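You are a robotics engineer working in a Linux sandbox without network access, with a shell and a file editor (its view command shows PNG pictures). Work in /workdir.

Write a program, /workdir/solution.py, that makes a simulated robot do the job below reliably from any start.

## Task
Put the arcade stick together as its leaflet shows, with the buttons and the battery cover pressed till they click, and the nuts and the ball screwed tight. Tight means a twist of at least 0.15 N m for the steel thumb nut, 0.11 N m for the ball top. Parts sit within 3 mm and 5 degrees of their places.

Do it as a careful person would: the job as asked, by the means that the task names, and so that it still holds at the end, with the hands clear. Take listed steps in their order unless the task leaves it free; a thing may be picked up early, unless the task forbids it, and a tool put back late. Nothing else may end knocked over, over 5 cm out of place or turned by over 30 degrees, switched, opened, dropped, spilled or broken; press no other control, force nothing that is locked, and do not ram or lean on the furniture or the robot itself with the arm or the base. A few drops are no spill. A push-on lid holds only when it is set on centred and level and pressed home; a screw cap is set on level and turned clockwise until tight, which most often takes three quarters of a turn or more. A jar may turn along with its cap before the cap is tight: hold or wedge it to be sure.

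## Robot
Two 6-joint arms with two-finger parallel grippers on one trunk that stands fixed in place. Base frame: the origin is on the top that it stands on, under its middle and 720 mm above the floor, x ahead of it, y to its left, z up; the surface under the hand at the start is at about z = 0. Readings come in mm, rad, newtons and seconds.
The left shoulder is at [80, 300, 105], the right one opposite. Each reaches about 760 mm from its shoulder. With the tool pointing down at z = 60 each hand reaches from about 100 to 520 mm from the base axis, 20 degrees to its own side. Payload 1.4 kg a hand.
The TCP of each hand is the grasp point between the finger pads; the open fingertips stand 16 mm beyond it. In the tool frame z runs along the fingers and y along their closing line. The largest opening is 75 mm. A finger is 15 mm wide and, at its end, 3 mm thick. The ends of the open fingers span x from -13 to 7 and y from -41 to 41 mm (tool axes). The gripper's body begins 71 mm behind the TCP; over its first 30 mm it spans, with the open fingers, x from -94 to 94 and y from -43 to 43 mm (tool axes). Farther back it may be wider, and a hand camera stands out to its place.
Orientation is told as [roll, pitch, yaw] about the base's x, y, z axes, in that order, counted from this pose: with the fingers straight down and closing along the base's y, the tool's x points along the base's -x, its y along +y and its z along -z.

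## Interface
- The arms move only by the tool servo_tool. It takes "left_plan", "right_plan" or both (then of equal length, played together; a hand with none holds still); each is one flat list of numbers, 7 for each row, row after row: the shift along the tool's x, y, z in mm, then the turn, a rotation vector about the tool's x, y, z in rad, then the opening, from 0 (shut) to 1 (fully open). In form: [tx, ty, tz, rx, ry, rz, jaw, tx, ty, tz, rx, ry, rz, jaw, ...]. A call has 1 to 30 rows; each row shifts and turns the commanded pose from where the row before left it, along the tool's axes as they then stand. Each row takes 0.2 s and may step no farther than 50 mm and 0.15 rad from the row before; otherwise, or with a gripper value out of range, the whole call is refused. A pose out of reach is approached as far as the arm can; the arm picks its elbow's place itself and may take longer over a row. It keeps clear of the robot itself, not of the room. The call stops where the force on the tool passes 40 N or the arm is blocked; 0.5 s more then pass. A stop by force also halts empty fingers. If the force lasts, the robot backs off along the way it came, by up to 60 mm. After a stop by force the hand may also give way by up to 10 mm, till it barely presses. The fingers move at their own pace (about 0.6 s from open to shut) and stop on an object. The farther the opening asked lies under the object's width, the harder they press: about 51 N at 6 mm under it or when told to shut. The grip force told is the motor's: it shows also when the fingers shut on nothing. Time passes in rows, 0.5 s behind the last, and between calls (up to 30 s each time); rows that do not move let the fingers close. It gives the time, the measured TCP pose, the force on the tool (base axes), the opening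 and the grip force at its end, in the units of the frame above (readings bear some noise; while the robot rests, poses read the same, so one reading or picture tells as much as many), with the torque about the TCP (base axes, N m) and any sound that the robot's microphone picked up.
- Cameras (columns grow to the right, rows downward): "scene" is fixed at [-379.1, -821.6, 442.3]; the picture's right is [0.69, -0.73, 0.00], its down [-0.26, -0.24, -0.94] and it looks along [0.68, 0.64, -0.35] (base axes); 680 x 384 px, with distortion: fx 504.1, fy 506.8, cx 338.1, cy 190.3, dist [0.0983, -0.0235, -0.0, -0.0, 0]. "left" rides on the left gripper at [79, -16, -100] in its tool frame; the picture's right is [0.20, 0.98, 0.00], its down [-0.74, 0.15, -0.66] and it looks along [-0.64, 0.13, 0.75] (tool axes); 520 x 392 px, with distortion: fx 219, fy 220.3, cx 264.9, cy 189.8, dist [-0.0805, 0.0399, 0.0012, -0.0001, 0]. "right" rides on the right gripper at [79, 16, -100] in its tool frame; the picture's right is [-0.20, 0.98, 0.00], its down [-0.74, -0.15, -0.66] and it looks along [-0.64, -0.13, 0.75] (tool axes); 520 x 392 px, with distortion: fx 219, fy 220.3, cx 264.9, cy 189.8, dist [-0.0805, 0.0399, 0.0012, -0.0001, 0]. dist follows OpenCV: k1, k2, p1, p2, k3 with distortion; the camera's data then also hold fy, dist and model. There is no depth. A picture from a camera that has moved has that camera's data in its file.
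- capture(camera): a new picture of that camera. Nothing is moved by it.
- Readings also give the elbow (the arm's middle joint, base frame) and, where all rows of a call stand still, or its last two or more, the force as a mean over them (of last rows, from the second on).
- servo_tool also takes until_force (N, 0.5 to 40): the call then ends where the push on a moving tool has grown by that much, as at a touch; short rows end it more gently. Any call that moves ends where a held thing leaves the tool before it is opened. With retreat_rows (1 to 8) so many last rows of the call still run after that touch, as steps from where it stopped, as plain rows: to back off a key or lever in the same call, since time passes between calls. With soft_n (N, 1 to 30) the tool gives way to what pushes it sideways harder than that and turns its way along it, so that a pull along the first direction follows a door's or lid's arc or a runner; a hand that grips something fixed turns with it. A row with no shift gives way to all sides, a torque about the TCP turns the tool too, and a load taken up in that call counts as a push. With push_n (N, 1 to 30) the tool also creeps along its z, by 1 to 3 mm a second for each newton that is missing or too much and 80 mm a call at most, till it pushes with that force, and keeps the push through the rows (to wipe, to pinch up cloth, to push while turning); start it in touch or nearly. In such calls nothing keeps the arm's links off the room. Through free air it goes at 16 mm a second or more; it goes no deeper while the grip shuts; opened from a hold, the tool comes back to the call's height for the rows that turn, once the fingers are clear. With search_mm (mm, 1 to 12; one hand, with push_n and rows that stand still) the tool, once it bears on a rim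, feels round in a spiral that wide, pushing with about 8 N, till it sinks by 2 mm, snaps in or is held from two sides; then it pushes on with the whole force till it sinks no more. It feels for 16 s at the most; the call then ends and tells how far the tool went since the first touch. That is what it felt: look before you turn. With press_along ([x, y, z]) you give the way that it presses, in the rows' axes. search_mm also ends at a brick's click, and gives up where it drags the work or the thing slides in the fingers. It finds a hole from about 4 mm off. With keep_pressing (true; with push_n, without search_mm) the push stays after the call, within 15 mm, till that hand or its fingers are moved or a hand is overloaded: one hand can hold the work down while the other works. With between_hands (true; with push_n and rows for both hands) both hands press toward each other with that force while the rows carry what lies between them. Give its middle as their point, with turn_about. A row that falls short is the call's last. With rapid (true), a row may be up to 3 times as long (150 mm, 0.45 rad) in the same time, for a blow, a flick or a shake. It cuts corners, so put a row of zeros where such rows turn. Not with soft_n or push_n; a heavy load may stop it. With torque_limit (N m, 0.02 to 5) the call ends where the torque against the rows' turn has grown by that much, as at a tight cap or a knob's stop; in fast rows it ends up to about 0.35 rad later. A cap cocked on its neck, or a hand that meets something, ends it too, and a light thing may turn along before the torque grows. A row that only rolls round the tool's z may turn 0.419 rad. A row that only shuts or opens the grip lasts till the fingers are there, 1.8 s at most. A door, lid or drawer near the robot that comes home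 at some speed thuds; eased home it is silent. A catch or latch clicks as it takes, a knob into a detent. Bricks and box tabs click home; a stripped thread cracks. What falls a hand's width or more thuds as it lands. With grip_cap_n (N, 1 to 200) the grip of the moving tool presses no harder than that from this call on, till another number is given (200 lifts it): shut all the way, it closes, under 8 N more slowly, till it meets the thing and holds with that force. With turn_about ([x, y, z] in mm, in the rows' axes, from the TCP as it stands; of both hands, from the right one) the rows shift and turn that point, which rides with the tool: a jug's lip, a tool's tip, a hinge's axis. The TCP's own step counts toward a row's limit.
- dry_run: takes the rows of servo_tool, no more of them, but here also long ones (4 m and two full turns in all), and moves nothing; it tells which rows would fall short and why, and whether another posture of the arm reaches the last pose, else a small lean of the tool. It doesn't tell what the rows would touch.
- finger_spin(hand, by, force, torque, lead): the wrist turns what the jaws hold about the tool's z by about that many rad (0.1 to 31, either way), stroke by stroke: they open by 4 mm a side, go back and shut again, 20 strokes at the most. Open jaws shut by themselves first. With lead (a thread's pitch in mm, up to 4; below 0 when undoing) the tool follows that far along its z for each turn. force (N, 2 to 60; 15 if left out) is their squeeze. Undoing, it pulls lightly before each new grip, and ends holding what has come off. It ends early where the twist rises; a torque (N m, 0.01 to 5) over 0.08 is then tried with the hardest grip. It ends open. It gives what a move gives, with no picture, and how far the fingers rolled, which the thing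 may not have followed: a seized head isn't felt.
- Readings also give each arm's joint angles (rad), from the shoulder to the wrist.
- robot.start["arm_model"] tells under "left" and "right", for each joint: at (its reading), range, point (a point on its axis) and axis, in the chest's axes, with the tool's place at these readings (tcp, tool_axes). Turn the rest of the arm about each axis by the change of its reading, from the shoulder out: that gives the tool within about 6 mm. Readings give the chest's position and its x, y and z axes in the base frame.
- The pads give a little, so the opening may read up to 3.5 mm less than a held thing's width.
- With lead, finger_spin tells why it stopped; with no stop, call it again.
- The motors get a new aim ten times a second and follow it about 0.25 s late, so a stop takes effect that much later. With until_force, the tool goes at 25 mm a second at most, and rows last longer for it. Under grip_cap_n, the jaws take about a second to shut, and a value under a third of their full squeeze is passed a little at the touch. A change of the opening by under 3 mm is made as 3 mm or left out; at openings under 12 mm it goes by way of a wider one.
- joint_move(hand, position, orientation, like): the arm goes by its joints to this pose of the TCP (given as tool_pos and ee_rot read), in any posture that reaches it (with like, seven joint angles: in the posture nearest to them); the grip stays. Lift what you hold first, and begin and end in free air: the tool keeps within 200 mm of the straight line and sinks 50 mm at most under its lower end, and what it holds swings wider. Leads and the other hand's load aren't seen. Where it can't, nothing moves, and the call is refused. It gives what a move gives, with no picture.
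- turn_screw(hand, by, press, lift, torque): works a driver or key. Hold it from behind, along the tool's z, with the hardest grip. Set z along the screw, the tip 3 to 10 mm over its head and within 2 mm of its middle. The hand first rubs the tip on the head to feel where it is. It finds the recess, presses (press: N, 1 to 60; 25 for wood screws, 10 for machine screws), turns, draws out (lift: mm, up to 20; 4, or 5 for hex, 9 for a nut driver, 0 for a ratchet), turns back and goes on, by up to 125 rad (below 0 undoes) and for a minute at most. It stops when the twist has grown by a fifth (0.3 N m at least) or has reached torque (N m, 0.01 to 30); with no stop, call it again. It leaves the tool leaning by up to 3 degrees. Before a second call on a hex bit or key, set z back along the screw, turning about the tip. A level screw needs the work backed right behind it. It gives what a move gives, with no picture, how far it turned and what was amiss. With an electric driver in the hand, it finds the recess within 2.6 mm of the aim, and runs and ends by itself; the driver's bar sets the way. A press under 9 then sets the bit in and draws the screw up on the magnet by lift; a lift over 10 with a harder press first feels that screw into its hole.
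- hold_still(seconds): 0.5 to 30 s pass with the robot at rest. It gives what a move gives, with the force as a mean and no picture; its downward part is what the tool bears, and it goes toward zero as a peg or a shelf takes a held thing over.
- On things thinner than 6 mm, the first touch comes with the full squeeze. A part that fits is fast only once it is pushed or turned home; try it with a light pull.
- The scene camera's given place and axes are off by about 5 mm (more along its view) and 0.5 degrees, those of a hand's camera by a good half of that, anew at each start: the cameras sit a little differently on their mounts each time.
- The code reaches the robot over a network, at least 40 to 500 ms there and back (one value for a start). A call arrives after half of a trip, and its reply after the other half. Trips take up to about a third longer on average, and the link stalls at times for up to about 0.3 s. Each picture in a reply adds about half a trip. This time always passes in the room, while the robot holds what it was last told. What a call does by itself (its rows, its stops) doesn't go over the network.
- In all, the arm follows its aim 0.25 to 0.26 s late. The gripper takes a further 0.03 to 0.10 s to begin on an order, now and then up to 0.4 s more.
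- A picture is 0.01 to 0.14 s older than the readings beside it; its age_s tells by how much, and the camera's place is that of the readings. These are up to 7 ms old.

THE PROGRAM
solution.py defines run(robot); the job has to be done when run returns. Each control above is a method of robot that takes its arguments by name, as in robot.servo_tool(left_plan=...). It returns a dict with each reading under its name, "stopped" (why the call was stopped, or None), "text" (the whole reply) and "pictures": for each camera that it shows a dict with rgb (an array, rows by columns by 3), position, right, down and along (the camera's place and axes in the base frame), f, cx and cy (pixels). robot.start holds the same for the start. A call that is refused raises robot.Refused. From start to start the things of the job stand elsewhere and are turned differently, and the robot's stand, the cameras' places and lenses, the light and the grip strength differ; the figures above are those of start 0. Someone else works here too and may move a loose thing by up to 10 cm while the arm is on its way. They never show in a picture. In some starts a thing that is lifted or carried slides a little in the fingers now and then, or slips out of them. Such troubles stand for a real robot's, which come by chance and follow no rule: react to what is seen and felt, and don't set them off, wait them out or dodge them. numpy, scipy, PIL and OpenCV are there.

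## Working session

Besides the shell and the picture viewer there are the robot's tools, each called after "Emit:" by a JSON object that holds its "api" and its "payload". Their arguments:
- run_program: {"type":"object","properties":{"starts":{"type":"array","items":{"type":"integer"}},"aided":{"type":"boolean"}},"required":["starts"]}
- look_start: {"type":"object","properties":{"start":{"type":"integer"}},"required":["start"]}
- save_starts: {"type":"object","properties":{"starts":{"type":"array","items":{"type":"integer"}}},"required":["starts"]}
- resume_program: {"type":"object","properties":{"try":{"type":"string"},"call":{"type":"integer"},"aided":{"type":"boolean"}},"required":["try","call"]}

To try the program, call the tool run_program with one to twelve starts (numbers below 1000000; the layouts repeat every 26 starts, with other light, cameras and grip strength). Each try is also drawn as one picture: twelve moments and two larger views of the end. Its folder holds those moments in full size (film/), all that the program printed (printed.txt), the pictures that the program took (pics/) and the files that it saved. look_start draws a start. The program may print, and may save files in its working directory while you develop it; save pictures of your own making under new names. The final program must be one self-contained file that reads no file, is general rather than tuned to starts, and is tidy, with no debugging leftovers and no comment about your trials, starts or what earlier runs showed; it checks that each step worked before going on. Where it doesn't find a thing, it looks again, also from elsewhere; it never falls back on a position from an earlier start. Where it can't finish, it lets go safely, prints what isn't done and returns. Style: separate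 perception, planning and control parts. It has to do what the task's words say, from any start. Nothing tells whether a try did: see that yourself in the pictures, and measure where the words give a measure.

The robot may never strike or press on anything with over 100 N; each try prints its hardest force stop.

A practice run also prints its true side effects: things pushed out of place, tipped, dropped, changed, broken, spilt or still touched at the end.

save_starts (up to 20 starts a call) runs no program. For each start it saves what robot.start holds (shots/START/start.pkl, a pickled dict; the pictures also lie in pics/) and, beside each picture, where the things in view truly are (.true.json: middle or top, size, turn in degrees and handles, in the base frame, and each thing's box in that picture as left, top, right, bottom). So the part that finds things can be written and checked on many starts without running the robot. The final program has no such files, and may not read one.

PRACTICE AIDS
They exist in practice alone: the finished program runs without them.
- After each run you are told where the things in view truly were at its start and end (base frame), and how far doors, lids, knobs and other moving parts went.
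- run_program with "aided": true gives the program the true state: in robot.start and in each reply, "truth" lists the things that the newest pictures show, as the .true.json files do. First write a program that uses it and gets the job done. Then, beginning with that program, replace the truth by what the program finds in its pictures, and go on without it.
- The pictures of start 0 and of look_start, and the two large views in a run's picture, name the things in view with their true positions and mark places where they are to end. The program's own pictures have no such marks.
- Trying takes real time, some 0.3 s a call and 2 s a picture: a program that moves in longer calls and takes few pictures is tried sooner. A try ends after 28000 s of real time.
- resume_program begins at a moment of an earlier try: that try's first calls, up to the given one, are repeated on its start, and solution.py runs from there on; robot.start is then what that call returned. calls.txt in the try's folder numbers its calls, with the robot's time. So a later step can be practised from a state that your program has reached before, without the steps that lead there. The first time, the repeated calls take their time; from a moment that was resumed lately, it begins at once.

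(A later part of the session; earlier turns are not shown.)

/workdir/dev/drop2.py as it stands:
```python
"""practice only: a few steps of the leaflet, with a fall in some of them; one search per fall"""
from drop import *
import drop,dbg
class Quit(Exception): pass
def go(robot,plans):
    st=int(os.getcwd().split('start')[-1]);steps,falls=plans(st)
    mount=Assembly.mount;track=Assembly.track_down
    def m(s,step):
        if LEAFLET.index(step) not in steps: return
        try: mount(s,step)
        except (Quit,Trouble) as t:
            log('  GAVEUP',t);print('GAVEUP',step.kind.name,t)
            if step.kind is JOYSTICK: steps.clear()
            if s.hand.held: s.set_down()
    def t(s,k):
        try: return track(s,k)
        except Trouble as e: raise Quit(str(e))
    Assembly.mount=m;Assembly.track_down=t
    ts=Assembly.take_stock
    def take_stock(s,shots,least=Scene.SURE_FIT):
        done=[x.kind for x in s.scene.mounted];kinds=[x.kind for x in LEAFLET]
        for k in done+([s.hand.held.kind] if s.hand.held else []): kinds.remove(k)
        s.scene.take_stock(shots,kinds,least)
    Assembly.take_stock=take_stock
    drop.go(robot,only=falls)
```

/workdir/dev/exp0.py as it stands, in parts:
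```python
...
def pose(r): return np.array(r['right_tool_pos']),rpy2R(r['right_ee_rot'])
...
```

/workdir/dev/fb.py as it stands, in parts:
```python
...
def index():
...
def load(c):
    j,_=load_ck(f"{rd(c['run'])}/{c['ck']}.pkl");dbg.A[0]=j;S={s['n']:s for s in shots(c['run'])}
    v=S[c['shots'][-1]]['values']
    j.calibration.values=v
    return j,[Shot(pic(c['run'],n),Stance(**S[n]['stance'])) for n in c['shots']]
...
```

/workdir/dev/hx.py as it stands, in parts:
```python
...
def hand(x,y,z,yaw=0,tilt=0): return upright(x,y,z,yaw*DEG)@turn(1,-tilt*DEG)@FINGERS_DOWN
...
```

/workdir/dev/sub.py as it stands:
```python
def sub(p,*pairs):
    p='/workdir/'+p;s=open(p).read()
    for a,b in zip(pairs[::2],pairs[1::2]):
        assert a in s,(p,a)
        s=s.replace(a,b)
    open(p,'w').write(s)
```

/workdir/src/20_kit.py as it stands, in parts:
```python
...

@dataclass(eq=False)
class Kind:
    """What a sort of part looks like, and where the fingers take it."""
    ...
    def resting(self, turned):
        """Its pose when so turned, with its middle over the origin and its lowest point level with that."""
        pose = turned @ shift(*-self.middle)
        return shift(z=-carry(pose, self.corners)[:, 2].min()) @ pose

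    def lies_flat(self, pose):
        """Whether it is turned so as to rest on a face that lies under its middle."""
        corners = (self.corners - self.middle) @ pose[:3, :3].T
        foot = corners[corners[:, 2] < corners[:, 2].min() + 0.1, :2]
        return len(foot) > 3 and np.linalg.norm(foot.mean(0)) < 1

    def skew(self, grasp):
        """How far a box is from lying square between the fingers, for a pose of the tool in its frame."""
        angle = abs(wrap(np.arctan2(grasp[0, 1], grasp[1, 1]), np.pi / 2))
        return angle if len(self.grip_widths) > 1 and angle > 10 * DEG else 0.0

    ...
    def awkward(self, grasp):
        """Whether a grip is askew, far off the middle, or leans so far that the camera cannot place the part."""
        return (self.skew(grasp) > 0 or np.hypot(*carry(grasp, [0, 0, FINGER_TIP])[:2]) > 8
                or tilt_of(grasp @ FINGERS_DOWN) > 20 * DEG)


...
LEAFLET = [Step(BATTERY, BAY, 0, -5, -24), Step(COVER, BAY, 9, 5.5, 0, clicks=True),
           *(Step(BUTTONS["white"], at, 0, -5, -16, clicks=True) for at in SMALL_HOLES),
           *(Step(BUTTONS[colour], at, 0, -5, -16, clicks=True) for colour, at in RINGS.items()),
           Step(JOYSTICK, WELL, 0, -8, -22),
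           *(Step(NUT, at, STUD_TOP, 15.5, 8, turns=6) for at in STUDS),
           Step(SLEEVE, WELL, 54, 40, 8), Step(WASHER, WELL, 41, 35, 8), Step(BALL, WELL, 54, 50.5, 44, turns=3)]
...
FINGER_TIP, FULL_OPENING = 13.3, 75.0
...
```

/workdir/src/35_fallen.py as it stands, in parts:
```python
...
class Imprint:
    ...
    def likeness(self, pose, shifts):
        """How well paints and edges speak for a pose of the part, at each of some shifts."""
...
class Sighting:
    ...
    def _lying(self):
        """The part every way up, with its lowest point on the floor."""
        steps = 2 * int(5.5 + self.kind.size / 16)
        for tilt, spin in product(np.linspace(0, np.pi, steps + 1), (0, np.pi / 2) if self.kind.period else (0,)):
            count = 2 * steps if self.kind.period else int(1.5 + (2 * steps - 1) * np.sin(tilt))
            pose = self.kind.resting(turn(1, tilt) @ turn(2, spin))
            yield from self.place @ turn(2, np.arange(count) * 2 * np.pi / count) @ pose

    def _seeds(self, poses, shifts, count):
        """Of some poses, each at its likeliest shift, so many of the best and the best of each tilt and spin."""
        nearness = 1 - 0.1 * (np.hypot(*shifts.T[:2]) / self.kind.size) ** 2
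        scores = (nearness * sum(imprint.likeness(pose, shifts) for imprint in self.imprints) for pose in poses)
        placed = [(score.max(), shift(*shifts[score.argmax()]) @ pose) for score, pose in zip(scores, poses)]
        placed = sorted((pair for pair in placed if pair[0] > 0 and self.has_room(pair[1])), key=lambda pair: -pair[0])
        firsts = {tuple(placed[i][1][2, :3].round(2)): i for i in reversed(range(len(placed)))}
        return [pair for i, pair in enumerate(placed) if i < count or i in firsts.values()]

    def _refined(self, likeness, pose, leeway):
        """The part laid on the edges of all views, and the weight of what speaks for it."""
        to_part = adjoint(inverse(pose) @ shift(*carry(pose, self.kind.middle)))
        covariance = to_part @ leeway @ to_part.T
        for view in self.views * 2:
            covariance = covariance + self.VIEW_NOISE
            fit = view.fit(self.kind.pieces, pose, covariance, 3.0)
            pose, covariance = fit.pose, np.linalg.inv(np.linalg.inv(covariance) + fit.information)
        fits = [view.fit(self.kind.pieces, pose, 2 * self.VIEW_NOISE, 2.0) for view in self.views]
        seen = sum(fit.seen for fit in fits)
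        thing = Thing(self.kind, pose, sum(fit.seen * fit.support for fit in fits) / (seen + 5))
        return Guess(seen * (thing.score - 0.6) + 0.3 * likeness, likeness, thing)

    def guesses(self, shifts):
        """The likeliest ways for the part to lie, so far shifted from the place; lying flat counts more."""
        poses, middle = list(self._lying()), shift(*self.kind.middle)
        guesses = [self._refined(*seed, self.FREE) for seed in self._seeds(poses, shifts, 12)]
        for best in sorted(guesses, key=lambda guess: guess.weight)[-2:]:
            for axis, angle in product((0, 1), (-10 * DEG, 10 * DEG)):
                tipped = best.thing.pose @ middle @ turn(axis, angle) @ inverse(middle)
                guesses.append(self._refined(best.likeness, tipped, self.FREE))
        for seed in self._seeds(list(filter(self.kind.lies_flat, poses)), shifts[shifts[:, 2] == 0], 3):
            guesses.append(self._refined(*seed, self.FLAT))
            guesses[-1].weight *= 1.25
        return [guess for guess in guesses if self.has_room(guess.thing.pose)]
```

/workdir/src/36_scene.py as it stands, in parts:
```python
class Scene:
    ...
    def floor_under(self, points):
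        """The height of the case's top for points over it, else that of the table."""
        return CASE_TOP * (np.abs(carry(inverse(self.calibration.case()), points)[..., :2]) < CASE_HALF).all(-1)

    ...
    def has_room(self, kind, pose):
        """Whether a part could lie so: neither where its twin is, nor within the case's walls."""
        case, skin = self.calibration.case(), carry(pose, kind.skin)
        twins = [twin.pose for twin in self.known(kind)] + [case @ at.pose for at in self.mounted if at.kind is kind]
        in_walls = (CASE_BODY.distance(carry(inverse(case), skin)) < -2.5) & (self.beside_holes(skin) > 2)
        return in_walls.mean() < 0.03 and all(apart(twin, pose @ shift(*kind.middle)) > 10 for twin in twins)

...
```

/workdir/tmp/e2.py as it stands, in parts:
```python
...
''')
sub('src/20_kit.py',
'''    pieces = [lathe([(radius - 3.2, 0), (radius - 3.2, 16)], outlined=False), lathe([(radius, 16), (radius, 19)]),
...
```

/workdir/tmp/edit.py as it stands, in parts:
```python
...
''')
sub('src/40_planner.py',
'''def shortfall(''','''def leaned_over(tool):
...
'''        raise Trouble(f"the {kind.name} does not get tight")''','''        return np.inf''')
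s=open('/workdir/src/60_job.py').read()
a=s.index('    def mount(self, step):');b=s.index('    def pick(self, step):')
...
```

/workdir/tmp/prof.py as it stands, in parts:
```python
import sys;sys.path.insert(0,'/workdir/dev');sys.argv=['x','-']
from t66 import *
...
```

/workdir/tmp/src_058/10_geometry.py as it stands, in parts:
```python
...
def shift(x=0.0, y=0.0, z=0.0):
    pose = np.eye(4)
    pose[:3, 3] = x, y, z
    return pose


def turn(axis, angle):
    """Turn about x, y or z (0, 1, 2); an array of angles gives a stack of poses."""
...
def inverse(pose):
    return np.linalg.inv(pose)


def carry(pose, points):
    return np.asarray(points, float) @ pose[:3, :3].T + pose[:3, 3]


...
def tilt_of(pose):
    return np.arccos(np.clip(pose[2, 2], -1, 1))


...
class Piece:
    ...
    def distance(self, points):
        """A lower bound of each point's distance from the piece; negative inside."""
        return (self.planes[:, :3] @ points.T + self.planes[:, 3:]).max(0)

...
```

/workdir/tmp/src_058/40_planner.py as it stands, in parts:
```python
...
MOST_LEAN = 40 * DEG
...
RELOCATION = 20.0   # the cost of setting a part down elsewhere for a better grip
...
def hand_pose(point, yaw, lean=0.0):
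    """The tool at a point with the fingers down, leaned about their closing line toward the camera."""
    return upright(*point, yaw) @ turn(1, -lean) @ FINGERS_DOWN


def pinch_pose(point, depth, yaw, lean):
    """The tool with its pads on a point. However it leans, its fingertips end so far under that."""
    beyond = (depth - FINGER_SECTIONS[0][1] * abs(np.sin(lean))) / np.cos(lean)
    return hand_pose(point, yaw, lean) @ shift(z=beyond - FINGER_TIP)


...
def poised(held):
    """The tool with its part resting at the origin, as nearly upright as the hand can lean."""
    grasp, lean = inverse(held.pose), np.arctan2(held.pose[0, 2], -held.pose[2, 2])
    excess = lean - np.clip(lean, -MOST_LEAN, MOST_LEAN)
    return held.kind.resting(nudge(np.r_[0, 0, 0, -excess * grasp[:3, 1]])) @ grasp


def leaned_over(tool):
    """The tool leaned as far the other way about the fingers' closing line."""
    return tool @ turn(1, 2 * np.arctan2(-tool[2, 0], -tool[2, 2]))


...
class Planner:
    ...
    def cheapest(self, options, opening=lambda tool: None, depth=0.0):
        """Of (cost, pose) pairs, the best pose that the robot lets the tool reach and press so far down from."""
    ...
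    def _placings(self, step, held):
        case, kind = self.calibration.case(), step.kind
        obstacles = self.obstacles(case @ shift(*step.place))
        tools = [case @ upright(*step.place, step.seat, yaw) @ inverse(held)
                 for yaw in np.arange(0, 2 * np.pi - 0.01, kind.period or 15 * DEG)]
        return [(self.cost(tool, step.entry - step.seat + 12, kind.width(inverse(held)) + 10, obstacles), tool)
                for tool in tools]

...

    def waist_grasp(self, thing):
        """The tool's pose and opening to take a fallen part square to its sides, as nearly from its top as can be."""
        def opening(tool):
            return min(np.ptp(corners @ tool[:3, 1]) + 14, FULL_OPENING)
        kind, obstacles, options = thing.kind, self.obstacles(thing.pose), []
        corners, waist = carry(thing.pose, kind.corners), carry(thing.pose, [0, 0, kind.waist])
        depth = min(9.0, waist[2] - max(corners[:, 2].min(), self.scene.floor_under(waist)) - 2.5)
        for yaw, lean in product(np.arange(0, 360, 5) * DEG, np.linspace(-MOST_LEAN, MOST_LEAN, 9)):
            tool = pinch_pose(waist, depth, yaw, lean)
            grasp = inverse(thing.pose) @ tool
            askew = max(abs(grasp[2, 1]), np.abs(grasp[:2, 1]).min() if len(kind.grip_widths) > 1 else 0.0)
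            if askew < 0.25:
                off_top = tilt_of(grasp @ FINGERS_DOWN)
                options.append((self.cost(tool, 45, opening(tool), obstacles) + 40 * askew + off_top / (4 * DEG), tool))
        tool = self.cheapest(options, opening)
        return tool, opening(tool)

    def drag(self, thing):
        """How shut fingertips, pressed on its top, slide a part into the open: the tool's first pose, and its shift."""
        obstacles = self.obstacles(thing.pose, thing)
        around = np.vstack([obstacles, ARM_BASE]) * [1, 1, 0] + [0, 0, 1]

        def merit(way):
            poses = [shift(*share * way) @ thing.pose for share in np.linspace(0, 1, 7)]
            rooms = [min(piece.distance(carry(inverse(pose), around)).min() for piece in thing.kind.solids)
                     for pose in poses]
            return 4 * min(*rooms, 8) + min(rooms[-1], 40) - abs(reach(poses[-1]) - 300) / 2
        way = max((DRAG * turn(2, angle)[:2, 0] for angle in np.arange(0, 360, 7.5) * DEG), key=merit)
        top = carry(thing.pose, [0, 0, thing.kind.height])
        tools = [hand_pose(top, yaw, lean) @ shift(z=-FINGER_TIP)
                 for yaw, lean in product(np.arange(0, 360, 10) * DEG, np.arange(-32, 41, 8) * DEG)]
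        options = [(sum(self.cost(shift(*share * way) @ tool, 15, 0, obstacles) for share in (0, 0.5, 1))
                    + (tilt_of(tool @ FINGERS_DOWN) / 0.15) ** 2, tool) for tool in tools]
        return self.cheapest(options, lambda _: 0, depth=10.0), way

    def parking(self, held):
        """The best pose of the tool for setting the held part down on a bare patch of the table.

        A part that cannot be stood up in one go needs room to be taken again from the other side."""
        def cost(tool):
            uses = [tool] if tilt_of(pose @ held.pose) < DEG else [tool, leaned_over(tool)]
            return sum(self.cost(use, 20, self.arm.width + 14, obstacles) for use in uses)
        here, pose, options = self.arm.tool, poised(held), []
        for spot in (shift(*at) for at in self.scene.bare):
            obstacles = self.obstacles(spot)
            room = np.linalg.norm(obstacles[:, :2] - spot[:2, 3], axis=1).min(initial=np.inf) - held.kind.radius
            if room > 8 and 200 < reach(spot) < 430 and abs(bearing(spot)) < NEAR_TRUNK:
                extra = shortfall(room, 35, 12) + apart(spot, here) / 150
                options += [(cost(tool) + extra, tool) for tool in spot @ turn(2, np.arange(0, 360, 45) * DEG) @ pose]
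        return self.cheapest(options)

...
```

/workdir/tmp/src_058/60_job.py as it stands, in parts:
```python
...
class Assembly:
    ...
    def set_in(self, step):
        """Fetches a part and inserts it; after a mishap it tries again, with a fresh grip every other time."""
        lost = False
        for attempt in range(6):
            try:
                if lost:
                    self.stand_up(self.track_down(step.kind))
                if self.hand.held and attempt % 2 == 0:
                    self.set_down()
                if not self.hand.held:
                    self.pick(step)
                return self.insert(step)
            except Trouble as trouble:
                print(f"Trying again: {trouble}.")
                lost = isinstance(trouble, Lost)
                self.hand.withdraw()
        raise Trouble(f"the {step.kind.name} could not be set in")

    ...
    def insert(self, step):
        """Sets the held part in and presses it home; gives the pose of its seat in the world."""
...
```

View /workdir/tmp/m.png

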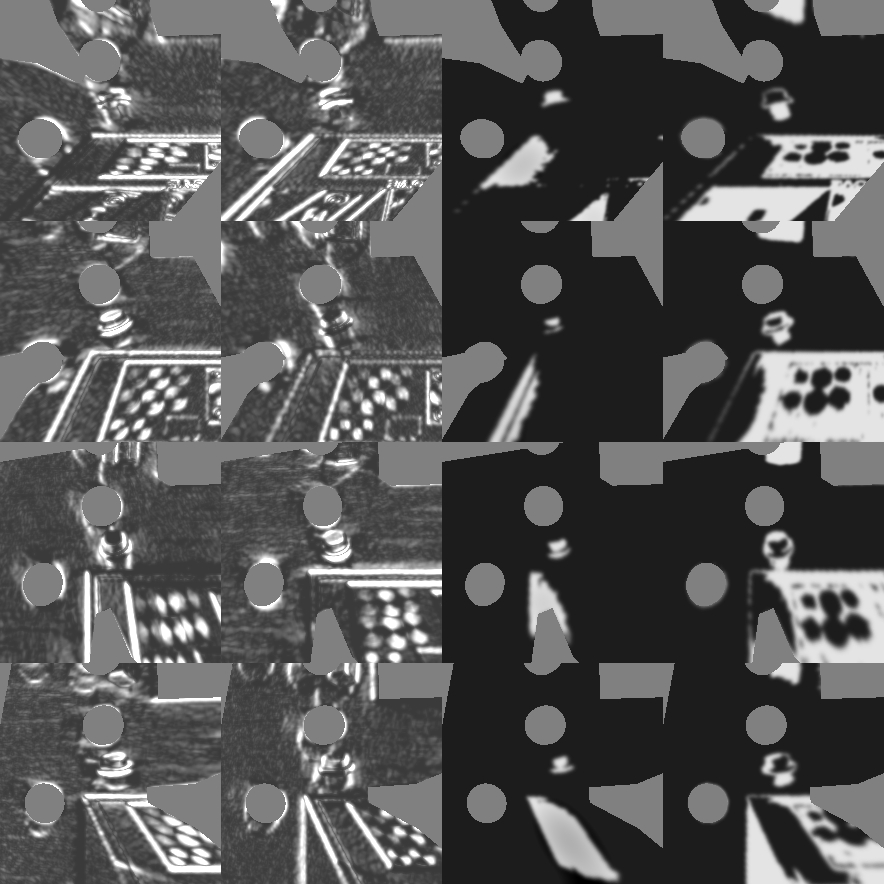

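```bash
cd /workdir && python - <<'EOF'
s=open('/workdir/src/35_fallen.py').read()
a=s.index('    def _seeds(');b=s.index('    def _refined(');c=s.index('    def guesses(')
s=s[:a]+'''    def _placings(self, pose, shifts, groups):
        """For each group of the shifts, the likeness at the best of them, and the pose there."""
        scores = sum(imprint.likeness(pose, shifts) for imprint in self.imprints)
        return [(scores[i], shift(*shifts[i]) @ pose) for i in (group[scores[group].argmax()] for group in groups)]

    def _seeds(self, placings, count):
        """So many of the likeliest placings for which there is room, and the likeliest of each tilt and spin."""
        placings = sorted((pair for pair in placings if self.has_room(pair[1])), key=lambda pair: -pair[0])
        firsts = {tuple(placings[i][1][2, :3].round(2)): i for i in reversed(range(len(placings)))}
        return [pair for i, pair in enumerate(placings) if i < count or i in firsts.values()]

'''+s[b:c]+'''    def guesses(self, shifts):
        """The likeliest ways for the part to lie, so far shifted from the place; lying flat counts more."""
        by_distance, middle = np.argsort(np.hypot(*shifts.T[:2])), shift(*self.kind.middle)
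        groups = by_distance, by_distance[:len(shifts) // 8 + 1], np.flatnonzero(shifts[:, 2] == 0)
        anywhere, close_by, on_floor = zip(*(self._placings(pose, shifts, groups) for pose in self._lying()))
        guesses = [self._refined(*seed, self.FREE) for seed in self._seeds(anywhere, 10) + self._seeds(close_by, 3)[:8]]
        for best in sorted(guesses, key=lambda guess: guess.weight)[-2:]:
            for axis, angle in product((0, 1), (-10 * DEG, 10 * DEG)):
                tipped = best.thing.pose @ middle @ turn(axis, angle) @ inverse(middle)
                guesses.append(self._refined(best.likeness, tipped, self.FREE))
        for seed in self._seeds((pair for pair in on_floor if self.kind.lies_flat(pair[1])), 3):
            guesses.append(self._refined(*seed, self.FLAT))
            guesses[-1].weight *= 1.25
        return [guess for guess in guesses if self.has_room(guess.thing.pose)]
'''
open('/workdir/src/35_fallen.py','w').write(s)
import sys;sys.path.insert(0,'/workdir/dev')
from sub import sub
s=open('/workdir/src/40_planner.py').read()
a=s.index('    def waist_grasp(');b=s.index('    def drag(')
s=s[:a]+'''    def waist_grasp(self, thing):
        """The tool's pose and opening to take a fallen part square to its sides, as nearly from its top as can be.

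        A long part that lies along a wall may have to be taken by its ends."""
        def opening(tool):
            return min(kind.breadth(inverse(thing.pose) @ tool) + 14, FULL_OPENING)
        kind, obstacles, options = thing.kind, self.obstacles(thing.pose), []
        waist, middle = carry(thing.pose, [(0, 0, kind.waist), kind.middle])
        floor = max(carry(thing.pose, kind.corners)[:, 2].min(), self.scene.floor_under(waist))
        for yaw, lean in product(np.arange(0, 360, 5) * DEG, np.linspace(-MOST_LEAN, MOST_LEAN, 9)):
            grasp = inverse(thing.pose) @ hand_pose(waist, yaw, lean)
            point = middle if by_the_ends(grasp) else waist
            if kind.out_of_square(grasp) < 0.25:
                tool = pinch_pose(point, min(9.0, point[2] - floor - 2.5), yaw, lean)
                cost = max(self.cost(shift(z=up) @ tool, 45 - up, opening(tool), obstacles) for up in (0, 15, 30))
                options.append((cost + 40 * kind.out_of_square(grasp) + tilt_of(grasp @ FINGERS_DOWN) / (4 * DEG), tool))
        tool = self.cheapest(options, opening)
        return tool, opening(tool)

'''+s[b:]
open('/workdir/src/40_planner.py','w').write(s)
sub('src/40_planner.py','''    grasp, lean = inverse(held.pose), np.arctan2(held.pose[0, 2], -held.pose[2, 2])
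''','''    grasp, lean = inverse(held.pose), np.arctan2(held.pose[0, 2], -held.pose[2, 2])
    if by_the_ends(grasp):
        return held.kind.resting(FINGERS_DOWN @ held.pose) @ grasp
''',
'''            uses = [tool] if tilt_of(pose @ held.pose) < DEG else [tool, leaned_over(tool)]
            return sum(self.cost(use, 20, self.arm.width + 14, obstacles) for use in uses)
''','''            later = 0.0 if stands else min(self.cost(leaned_over(tool), 20, opening, obstacles), 2 * RELOCATION)
            return self.cost(tool, 20, opening, obstacles) + later
''','''        here, pose, options = self.arm.tool, poised(held), []
''','''        here, opening, pose, options = self.arm.tool, self.arm.width + 14, poised(held), []
        stands = tilt_of(pose @ held.pose) < DEG
''')
sub('src/20_kit.py','''@dataclass(eq=False)
class Kind:''','''def by_the_ends(grasp):
    """Whether the fingers close along a part's axis, for a pose of the tool in its frame."""
    return abs(grasp[2, 1]) > 0.7


@dataclass(eq=False)
class Kind:''','''    def skew(self''','''    def out_of_square(self, grasp):
        """How far the fingers are from closing square on two sides of it, or on its ends if it is long enough."""
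        x, y, z = np.abs(grasp[:3, 1])
        if by_the_ends(grasp) and self.grip_widths[0] < self.height < 60:
            return np.hypot(x, y)
        return max(z, min(x, y) if len(self.grip_widths) > 1 else 0.0)

    def breadth(self, grasp):
        """Between the fingers, of the pieces that they can meet when they take it at its waist."""
        near = [piece.points for piece in self.solids if piece.distance(np.array([[0, 0, self.waist]]))[0] < 15]
        return np.ptp(np.vstack(near) @ grasp[:3, 1])

    def skew(self''')
sub('src/60_job.py','''                if self.hand.held and attempt % 2 == 0:
''','''                if self.hand.held and (attempt % 2 == 0 or step.kind.awkward(inverse(self.hand.held.pose))):
''')
EOF
cat > tmp/x.py <<'EOF'
import sys;sys.path.insert(0,'/workdir/dev')
from lib import *
for k in {s.kind for s in LEAFLET}: print(k.name,k.grip_widths[0]<k.height<60,[round(k.breadth(g),1) for g in (np.eye(4),turn(2,90*DEG),turn(0,90*DEG))])
EOF
python tmp/x.py; time OMP_NUM_THREADS=1 python dev/t66.py - 194 200 204 227 36 55 93 94 160 134 59 46 31 58 9 81 69 118 108; python - <<'EOF'
import pickle,numpy as np
C=sorted((c for c in pickle.load(open('/workdir/tmp/fb.pkl','rb')) if c['what']=='near'),key=lambda c:(max('057',c['run'][:3]),c['step']))
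print([(i,c['run'][-3:],c['step']) for i,c in enumerate(C) if c['run']>'058' and c['tilt']>15 and np.linalg.norm(c['place'][:2]-c['at'][:2])<70])
EOF
```

```text
dust washer False [np.float64(41.4), np.float64(41.4), np.float64(10.8)]
red button True [np.float64(34.0), np.float64(34.0), np.float64(28.0)]
thumb nut False [np.float64(23.0), np.float64(23.0), np.float64(9.0)]
white button True [np.float64(28.0), np.float64(28.0), np.float64(28.0)]
battery cover False [np.float64(38.0), np.float64(61.0), np.float64(13.4)]
joystick unit False [np.float64(9.0), np.float64(9.0), np.float64(45.5)]
yellow button True [np.float64(34.0), np.float64(34.0), np.float64(28.0)]
blue button True [np.float64(34.0), np.float64(34.0), np.float64(28.0)]
purple button True [np.float64(34.0), np.float64(34.0), np.float64(28.0)]
orange button True [np.float64(34.0), np.float64(34.0), np.float64(28.0)]
shaft sleeve True [np.float64(17.4), np.float64(17.4), np.float64(32.6)]
ball top False [np.float64(33.9), np.float64(33.9), np.float64(32.0)]
green button True [np.float64(34.0), np.float64(34.0), np.float64(28.0)]
battery pack True [np.float64(30.0), np.float64(54.0), np.float64(32.0)]
194 white button [ 449. -391.   14.] 80 off 5 z0 | err 2 tilt 80 s 0.95 t 5 ok
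200 red button [ -60. -164.   16.] 80 off 321 z46 | err 341 tilt 166 s 0.62 t 5 WRONG
204 purple button [ 117. -209.   14.] 180 off 136 z46 | err 127 tilt 155 s 0.68 t 8 WRONG
227 thumb nut [397.  81.  11.] 90 off 376 z46 | err 356 tilt 119 s 0.70 t 6 WRONG
36 white button [ 312. -287.   54.] 40 off 3 z46 | err 2 tilt 38 s 0.94 t 7 ok
55 white button [ 355. -322.   46.] 0 off 3 z46 | err 2 tilt 0 s 0.97 t 7 ok
93 purple button [ 212. -249.   50.] 48 off 4 z46 | err 2 tilt 48 s 0.88 t 6 ok
94 purple button [ 290. -238.   53.] 29 off 3 z46 | err 0 tilt 26 s 0.74 t 6 ok
160 shaft sleeve [ 232. -114.   71.] 0 off 1 z46 | err 2 tilt 0 s 0.98 t 6 ok
134 thumb nut [ 249. -274.   11.] 90 off 5 z0 | err 0 tilt 90 s 0.77 t 10 ok
59 white button [ 369. -560.   14.] 80 off 346 z46 | err 999 tilt 0 s 0.00 t 4 WRONG
46 white button [231. -98.  14.] 180 off 199 z46 | err 201 tilt 103 s 0.28 t 3 WRONG
31 battery cover [ 298. -344.   53.] 0 off 20 z46 | err 0 tilt 0 s 0.96 t 21 ok
58 white button [ 369. -560.   14.] 80 off 24 z0 | err 1 tilt 79 s 0.72 t 5 ok
9 battery pack [ 342. -380.   15.] 90 off 13 z0 | err 1 tilt 176 s 0.84 t 22 WRONG
81 red button [ 308. -349.   14.] 180 off 11 z0 | err 2 tilt 136 s 0.75 t 11 WRONG
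69 green button [ 505. -435.   17.] 93 off 19 z0 | err 1 tilt 94 s 0.84 t 6 ok
118 joystick unit [ 322. -132.   84.] 0 off 134 z46 | err 78 tilt 0 s 0.31 t 70 WRONG
108 joystick unit [ 276. -119.   75.] 78 off 34 z46 | err 2 tilt 80 s 0.83 t 44 ok
0.62 right 11 wrong 4; 0.66 right 11 wrong 4; 0.7 right 11 wrong 2; 0.73 right 10 wrong 2; of 19 t 13.2
[(182, '141', 1), (191, '141', 2), (194, '144', 2), (203, '144', 7), (205, '145', 8), (208, '145', 9), (209, '145', 9), (211, '141', 10), (214, '143', 10), (215, '143', 10), (221, '146', 10), (222, '147', 10), (230, '143', 13), (231, '143', 13), (232, '143', 13)]
real	2m19.604s
user	4m9.715s
sys	0m0.393s
```

```bash
cd /workdir; ls; ls src dev | head -150; cat solution.py | head -40; wc -l src/*.py tmp/solution_057.py
```

```text
dev
pics
runs
shots
solution.py
src
start0
tmp
dev:
__pycache__
ba0.py
ba1.py
ba2.py
build.sh
cal1.py
cam0.py
cv.py
dbg.py
drop.py
drop2.py
exp0.py
fall.py
fb.py
fing.py
fl.py
fo.py
fx.py
geo1.py
guard.py
hv.py
hx.py
id1.py
kin.py
kin0.py
lib.py
mont.py
noise.py
ov.py
rp.py
shp.py
sm.py
sub.py
t1.py
t10.py
t11.py
t12.py
t13.py
t14.py
t15.py
t16.py
t17.py
t18.py
t19.py
t2.py
t20.py
t21.py
t22.py
t23.py
t24.py
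t25.py
t26.py
t27.py
t3.py
t30.py
t31.py
t32.py
t33.py
t34.py
t35.py
t36.py
t37.py
t38.py
t39.py
t4.py
t40.py
t41.py
t42.py
t43.py
t44.py
t45.py
t46.py
t47.py
t48.py
t49.py
t5.py
t50.py
t51.py
t52.py
t53.py
t54.py
t55.py
t56.py
t57.py
t58.py
t6.py
t60.py
t61.py
t62.py
t63.py
t64.py
t65.py
t66.py
t67.py
t68.py
t7.py
t8.py
t9.py
v1.py

src:
00_head.py
10_geometry.py
20_kit.py
30_outline.py
32_calibration.py
34_finder.py
35_fallen.py
36_scene.py
40_planner.py
50_arm.py
55_hand.py
60_job.py
import sys
sys.path.insert(0,'/workdir/dev')
import drop2
def plans(st):
    if st==432: return set(range(11)),[]
    return [({0,1,2,4,7,10},[1,2,4,7,10]),({5,6,8,9,10},[6,8,9,10]),({10,11,13,14},[10,11,13,14])][st%3]
def run(robot): drop2.go(robot,plans)
    31 src/00_head.py
   198 src/10_geometry.py
   182 src/20_kit.py
   181 src/30_outline.py
   162 src/32_calibration.py
   174 src/34_finder.py
   103 src/35_fallen.py
   230 src/36_scene.py
   271 src/40_planner.py
   117 src/50_arm.py
   126 src/55_hand.py
   300 src/60_job.py
  1964 tmp/solution_057.py
  4039 total
```

```bash
cd /workdir; cat dev/build.sh; cat dev/t66.py; cat dev/t68.py
```

```text
#!/bin/sh
cd /workdir; cat src/*.py > solution.py; python3 -c "import ast,sys;ast.parse(open('solution.py').read())"; wc -l solution.py
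"""see_fallen benchmark: t66.py patch.py|- which..."""
from fb import *
import multiprocessing as mp
if sys.argv[1]!='-': exec(open(sys.argv[1]).read())
C=sorted((c for c in pickle.load(open('/workdir/tmp/fb.pkl','rb')) if c['what']=='near'),key=lambda c:(max('057',c['run'][:3]),c['step']))
_g=Sighting.guesses;G=[]
def g_(s,sh):
    r=_g(s,sh);G.extend(r);return r
Sighting.guesses=g_
_r=Sighting._refined
def r_(s,l,p,lee):
    g=_r(s,l,p,lee);g.seed=tilt_of(p)/DEG+1000*(lee is s.FLAT);return g
Sighting._refined=r_
Scene.FALLEN_FIT=-1;Scene.FAIR_FIT=-1
def one(i):
    c=C[i];j,sh=load(c);kind=LEAFLET[c['step']].kind;t0=time.time()
    G.clear();t=j.scene.see_fallen(kind,sh,shift(*c['place']));dt=time.time()-t0
    pickle.dump([(g.weight,g.likeness,g.seed,g.thing.score,g.thing.pose) for g in G],open(f'/workdir/tmp/g{i}.pkl','wb'))
    d=np.linalg.norm(c['place'][:2]-c['at'][:2])
    if t is None: return i,d,999,999,0,dt,0,None
    tilt=tilt_of(t.pose)/DEG;te=abs(tilt-c['tilt'])
    if kind is NUT: te=min(te,abs(180-tilt-c['tilt']))
    if kind is BALL: te=min(te,abs(c['tilt']-tilt))
    return i,d,np.linalg.norm(carry(t.pose,[0,0,kind.height/2])-c['at']),te,t.score,dt,tilt,t.pose
HARD=[11,15,26,35,36,42,55,58,65,66,67,81,93,94,97,108,109,111,116,117,124,134,160,162]
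if __name__=='__main__':
    D=[np.linalg.norm(c['place'][:2]-c['at'][:2]) for c in C]
    I=[]
    for a in sys.argv[2:]:
        I+=HARD if a=='hard' else [i for i,d in enumerate(D) if d<70 and i not in HARD] if a=='easy' else [i for i,d in enumerate(D) if d>=70] if a=='neg' else [int(a)]
    R=mp.Pool(2).map(one,I,1);pickle.dump(R,open('/workdir/tmp/t66.pkl','wb'))
    for i,d,e,te,s,dt,tilt,_ in R:
        c=C[i];good=e<6 and te<15
        if len(I)<26 or (d<70 and not(good and s>.73)) or (not good and s>.58):
            print(i,LEAFLET[c['step']].kind.name,c['at'].round(),c['tilt'],'off %.0f z%d | err %.0f tilt %.0f s %.2f t %.0f'%(d,c['place'][2],e,tilt,s,dt),'ok' if good else 'WRONG')
    for th in (.62,.66,.7,.73): print(th,'right',sum(e<6 and te<15 and s>th for i,d,e,te,s,*_ in R),'wrong',sum(not(e<6 and te<15) and s>th for i,d,e,te,s,*_ in R),end='; ')
    print('of',len(R),'t %.1f'%np.mean([r[5] for r in R]))
"""is there a waist grasp for the poses that t66 found?"""
from fb import *
C=sorted((c for c in pickle.load(open('/workdir/tmp/fb.pkl','rb')) if c['what']=='near'),key=lambda c:(max('057',c['run'][:3]),c['step']))
Arm.may_pass=lambda s,*a:True
for i in map(int,sys.argv[1:]):
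    c=C[i];kind=LEAFLET[c['step']].kind;G=pickle.load(open(f'/workdir/tmp/g{i}.pkl','rb'))
    if not G: continue
    w,l,seed,s,P=max(G,key=lambda g:g[0]);t=Thing(kind,P)
    if s<.66 or t.stands: continue
    j,_=load_ck(f"{rd(c['run'])}/{c['ck']}.pkl");dbg.A[0]=j
    try:
        T,o=j.planner.waist_grasp(t);r='lean %.0f rel %.0f clear %.0f tip z %.1f'%(tilt_of(T@FINGERS_DOWN)/DEG,tilt_of(inverse(P)@T@FINGERS_DOWN)/DEG,j.planner.clearance(T,o,j.planner.obstacles(T)),carry(T,[0,0,FINGER_TIP])[2])
    except Trouble as e: r='NO WAY'
    print(i,c['run'],kind.name,c['at'].round(),'tilt %.0f'%(tilt_of(P)/DEG),'axis',P[:3,2].round(1),r)
```

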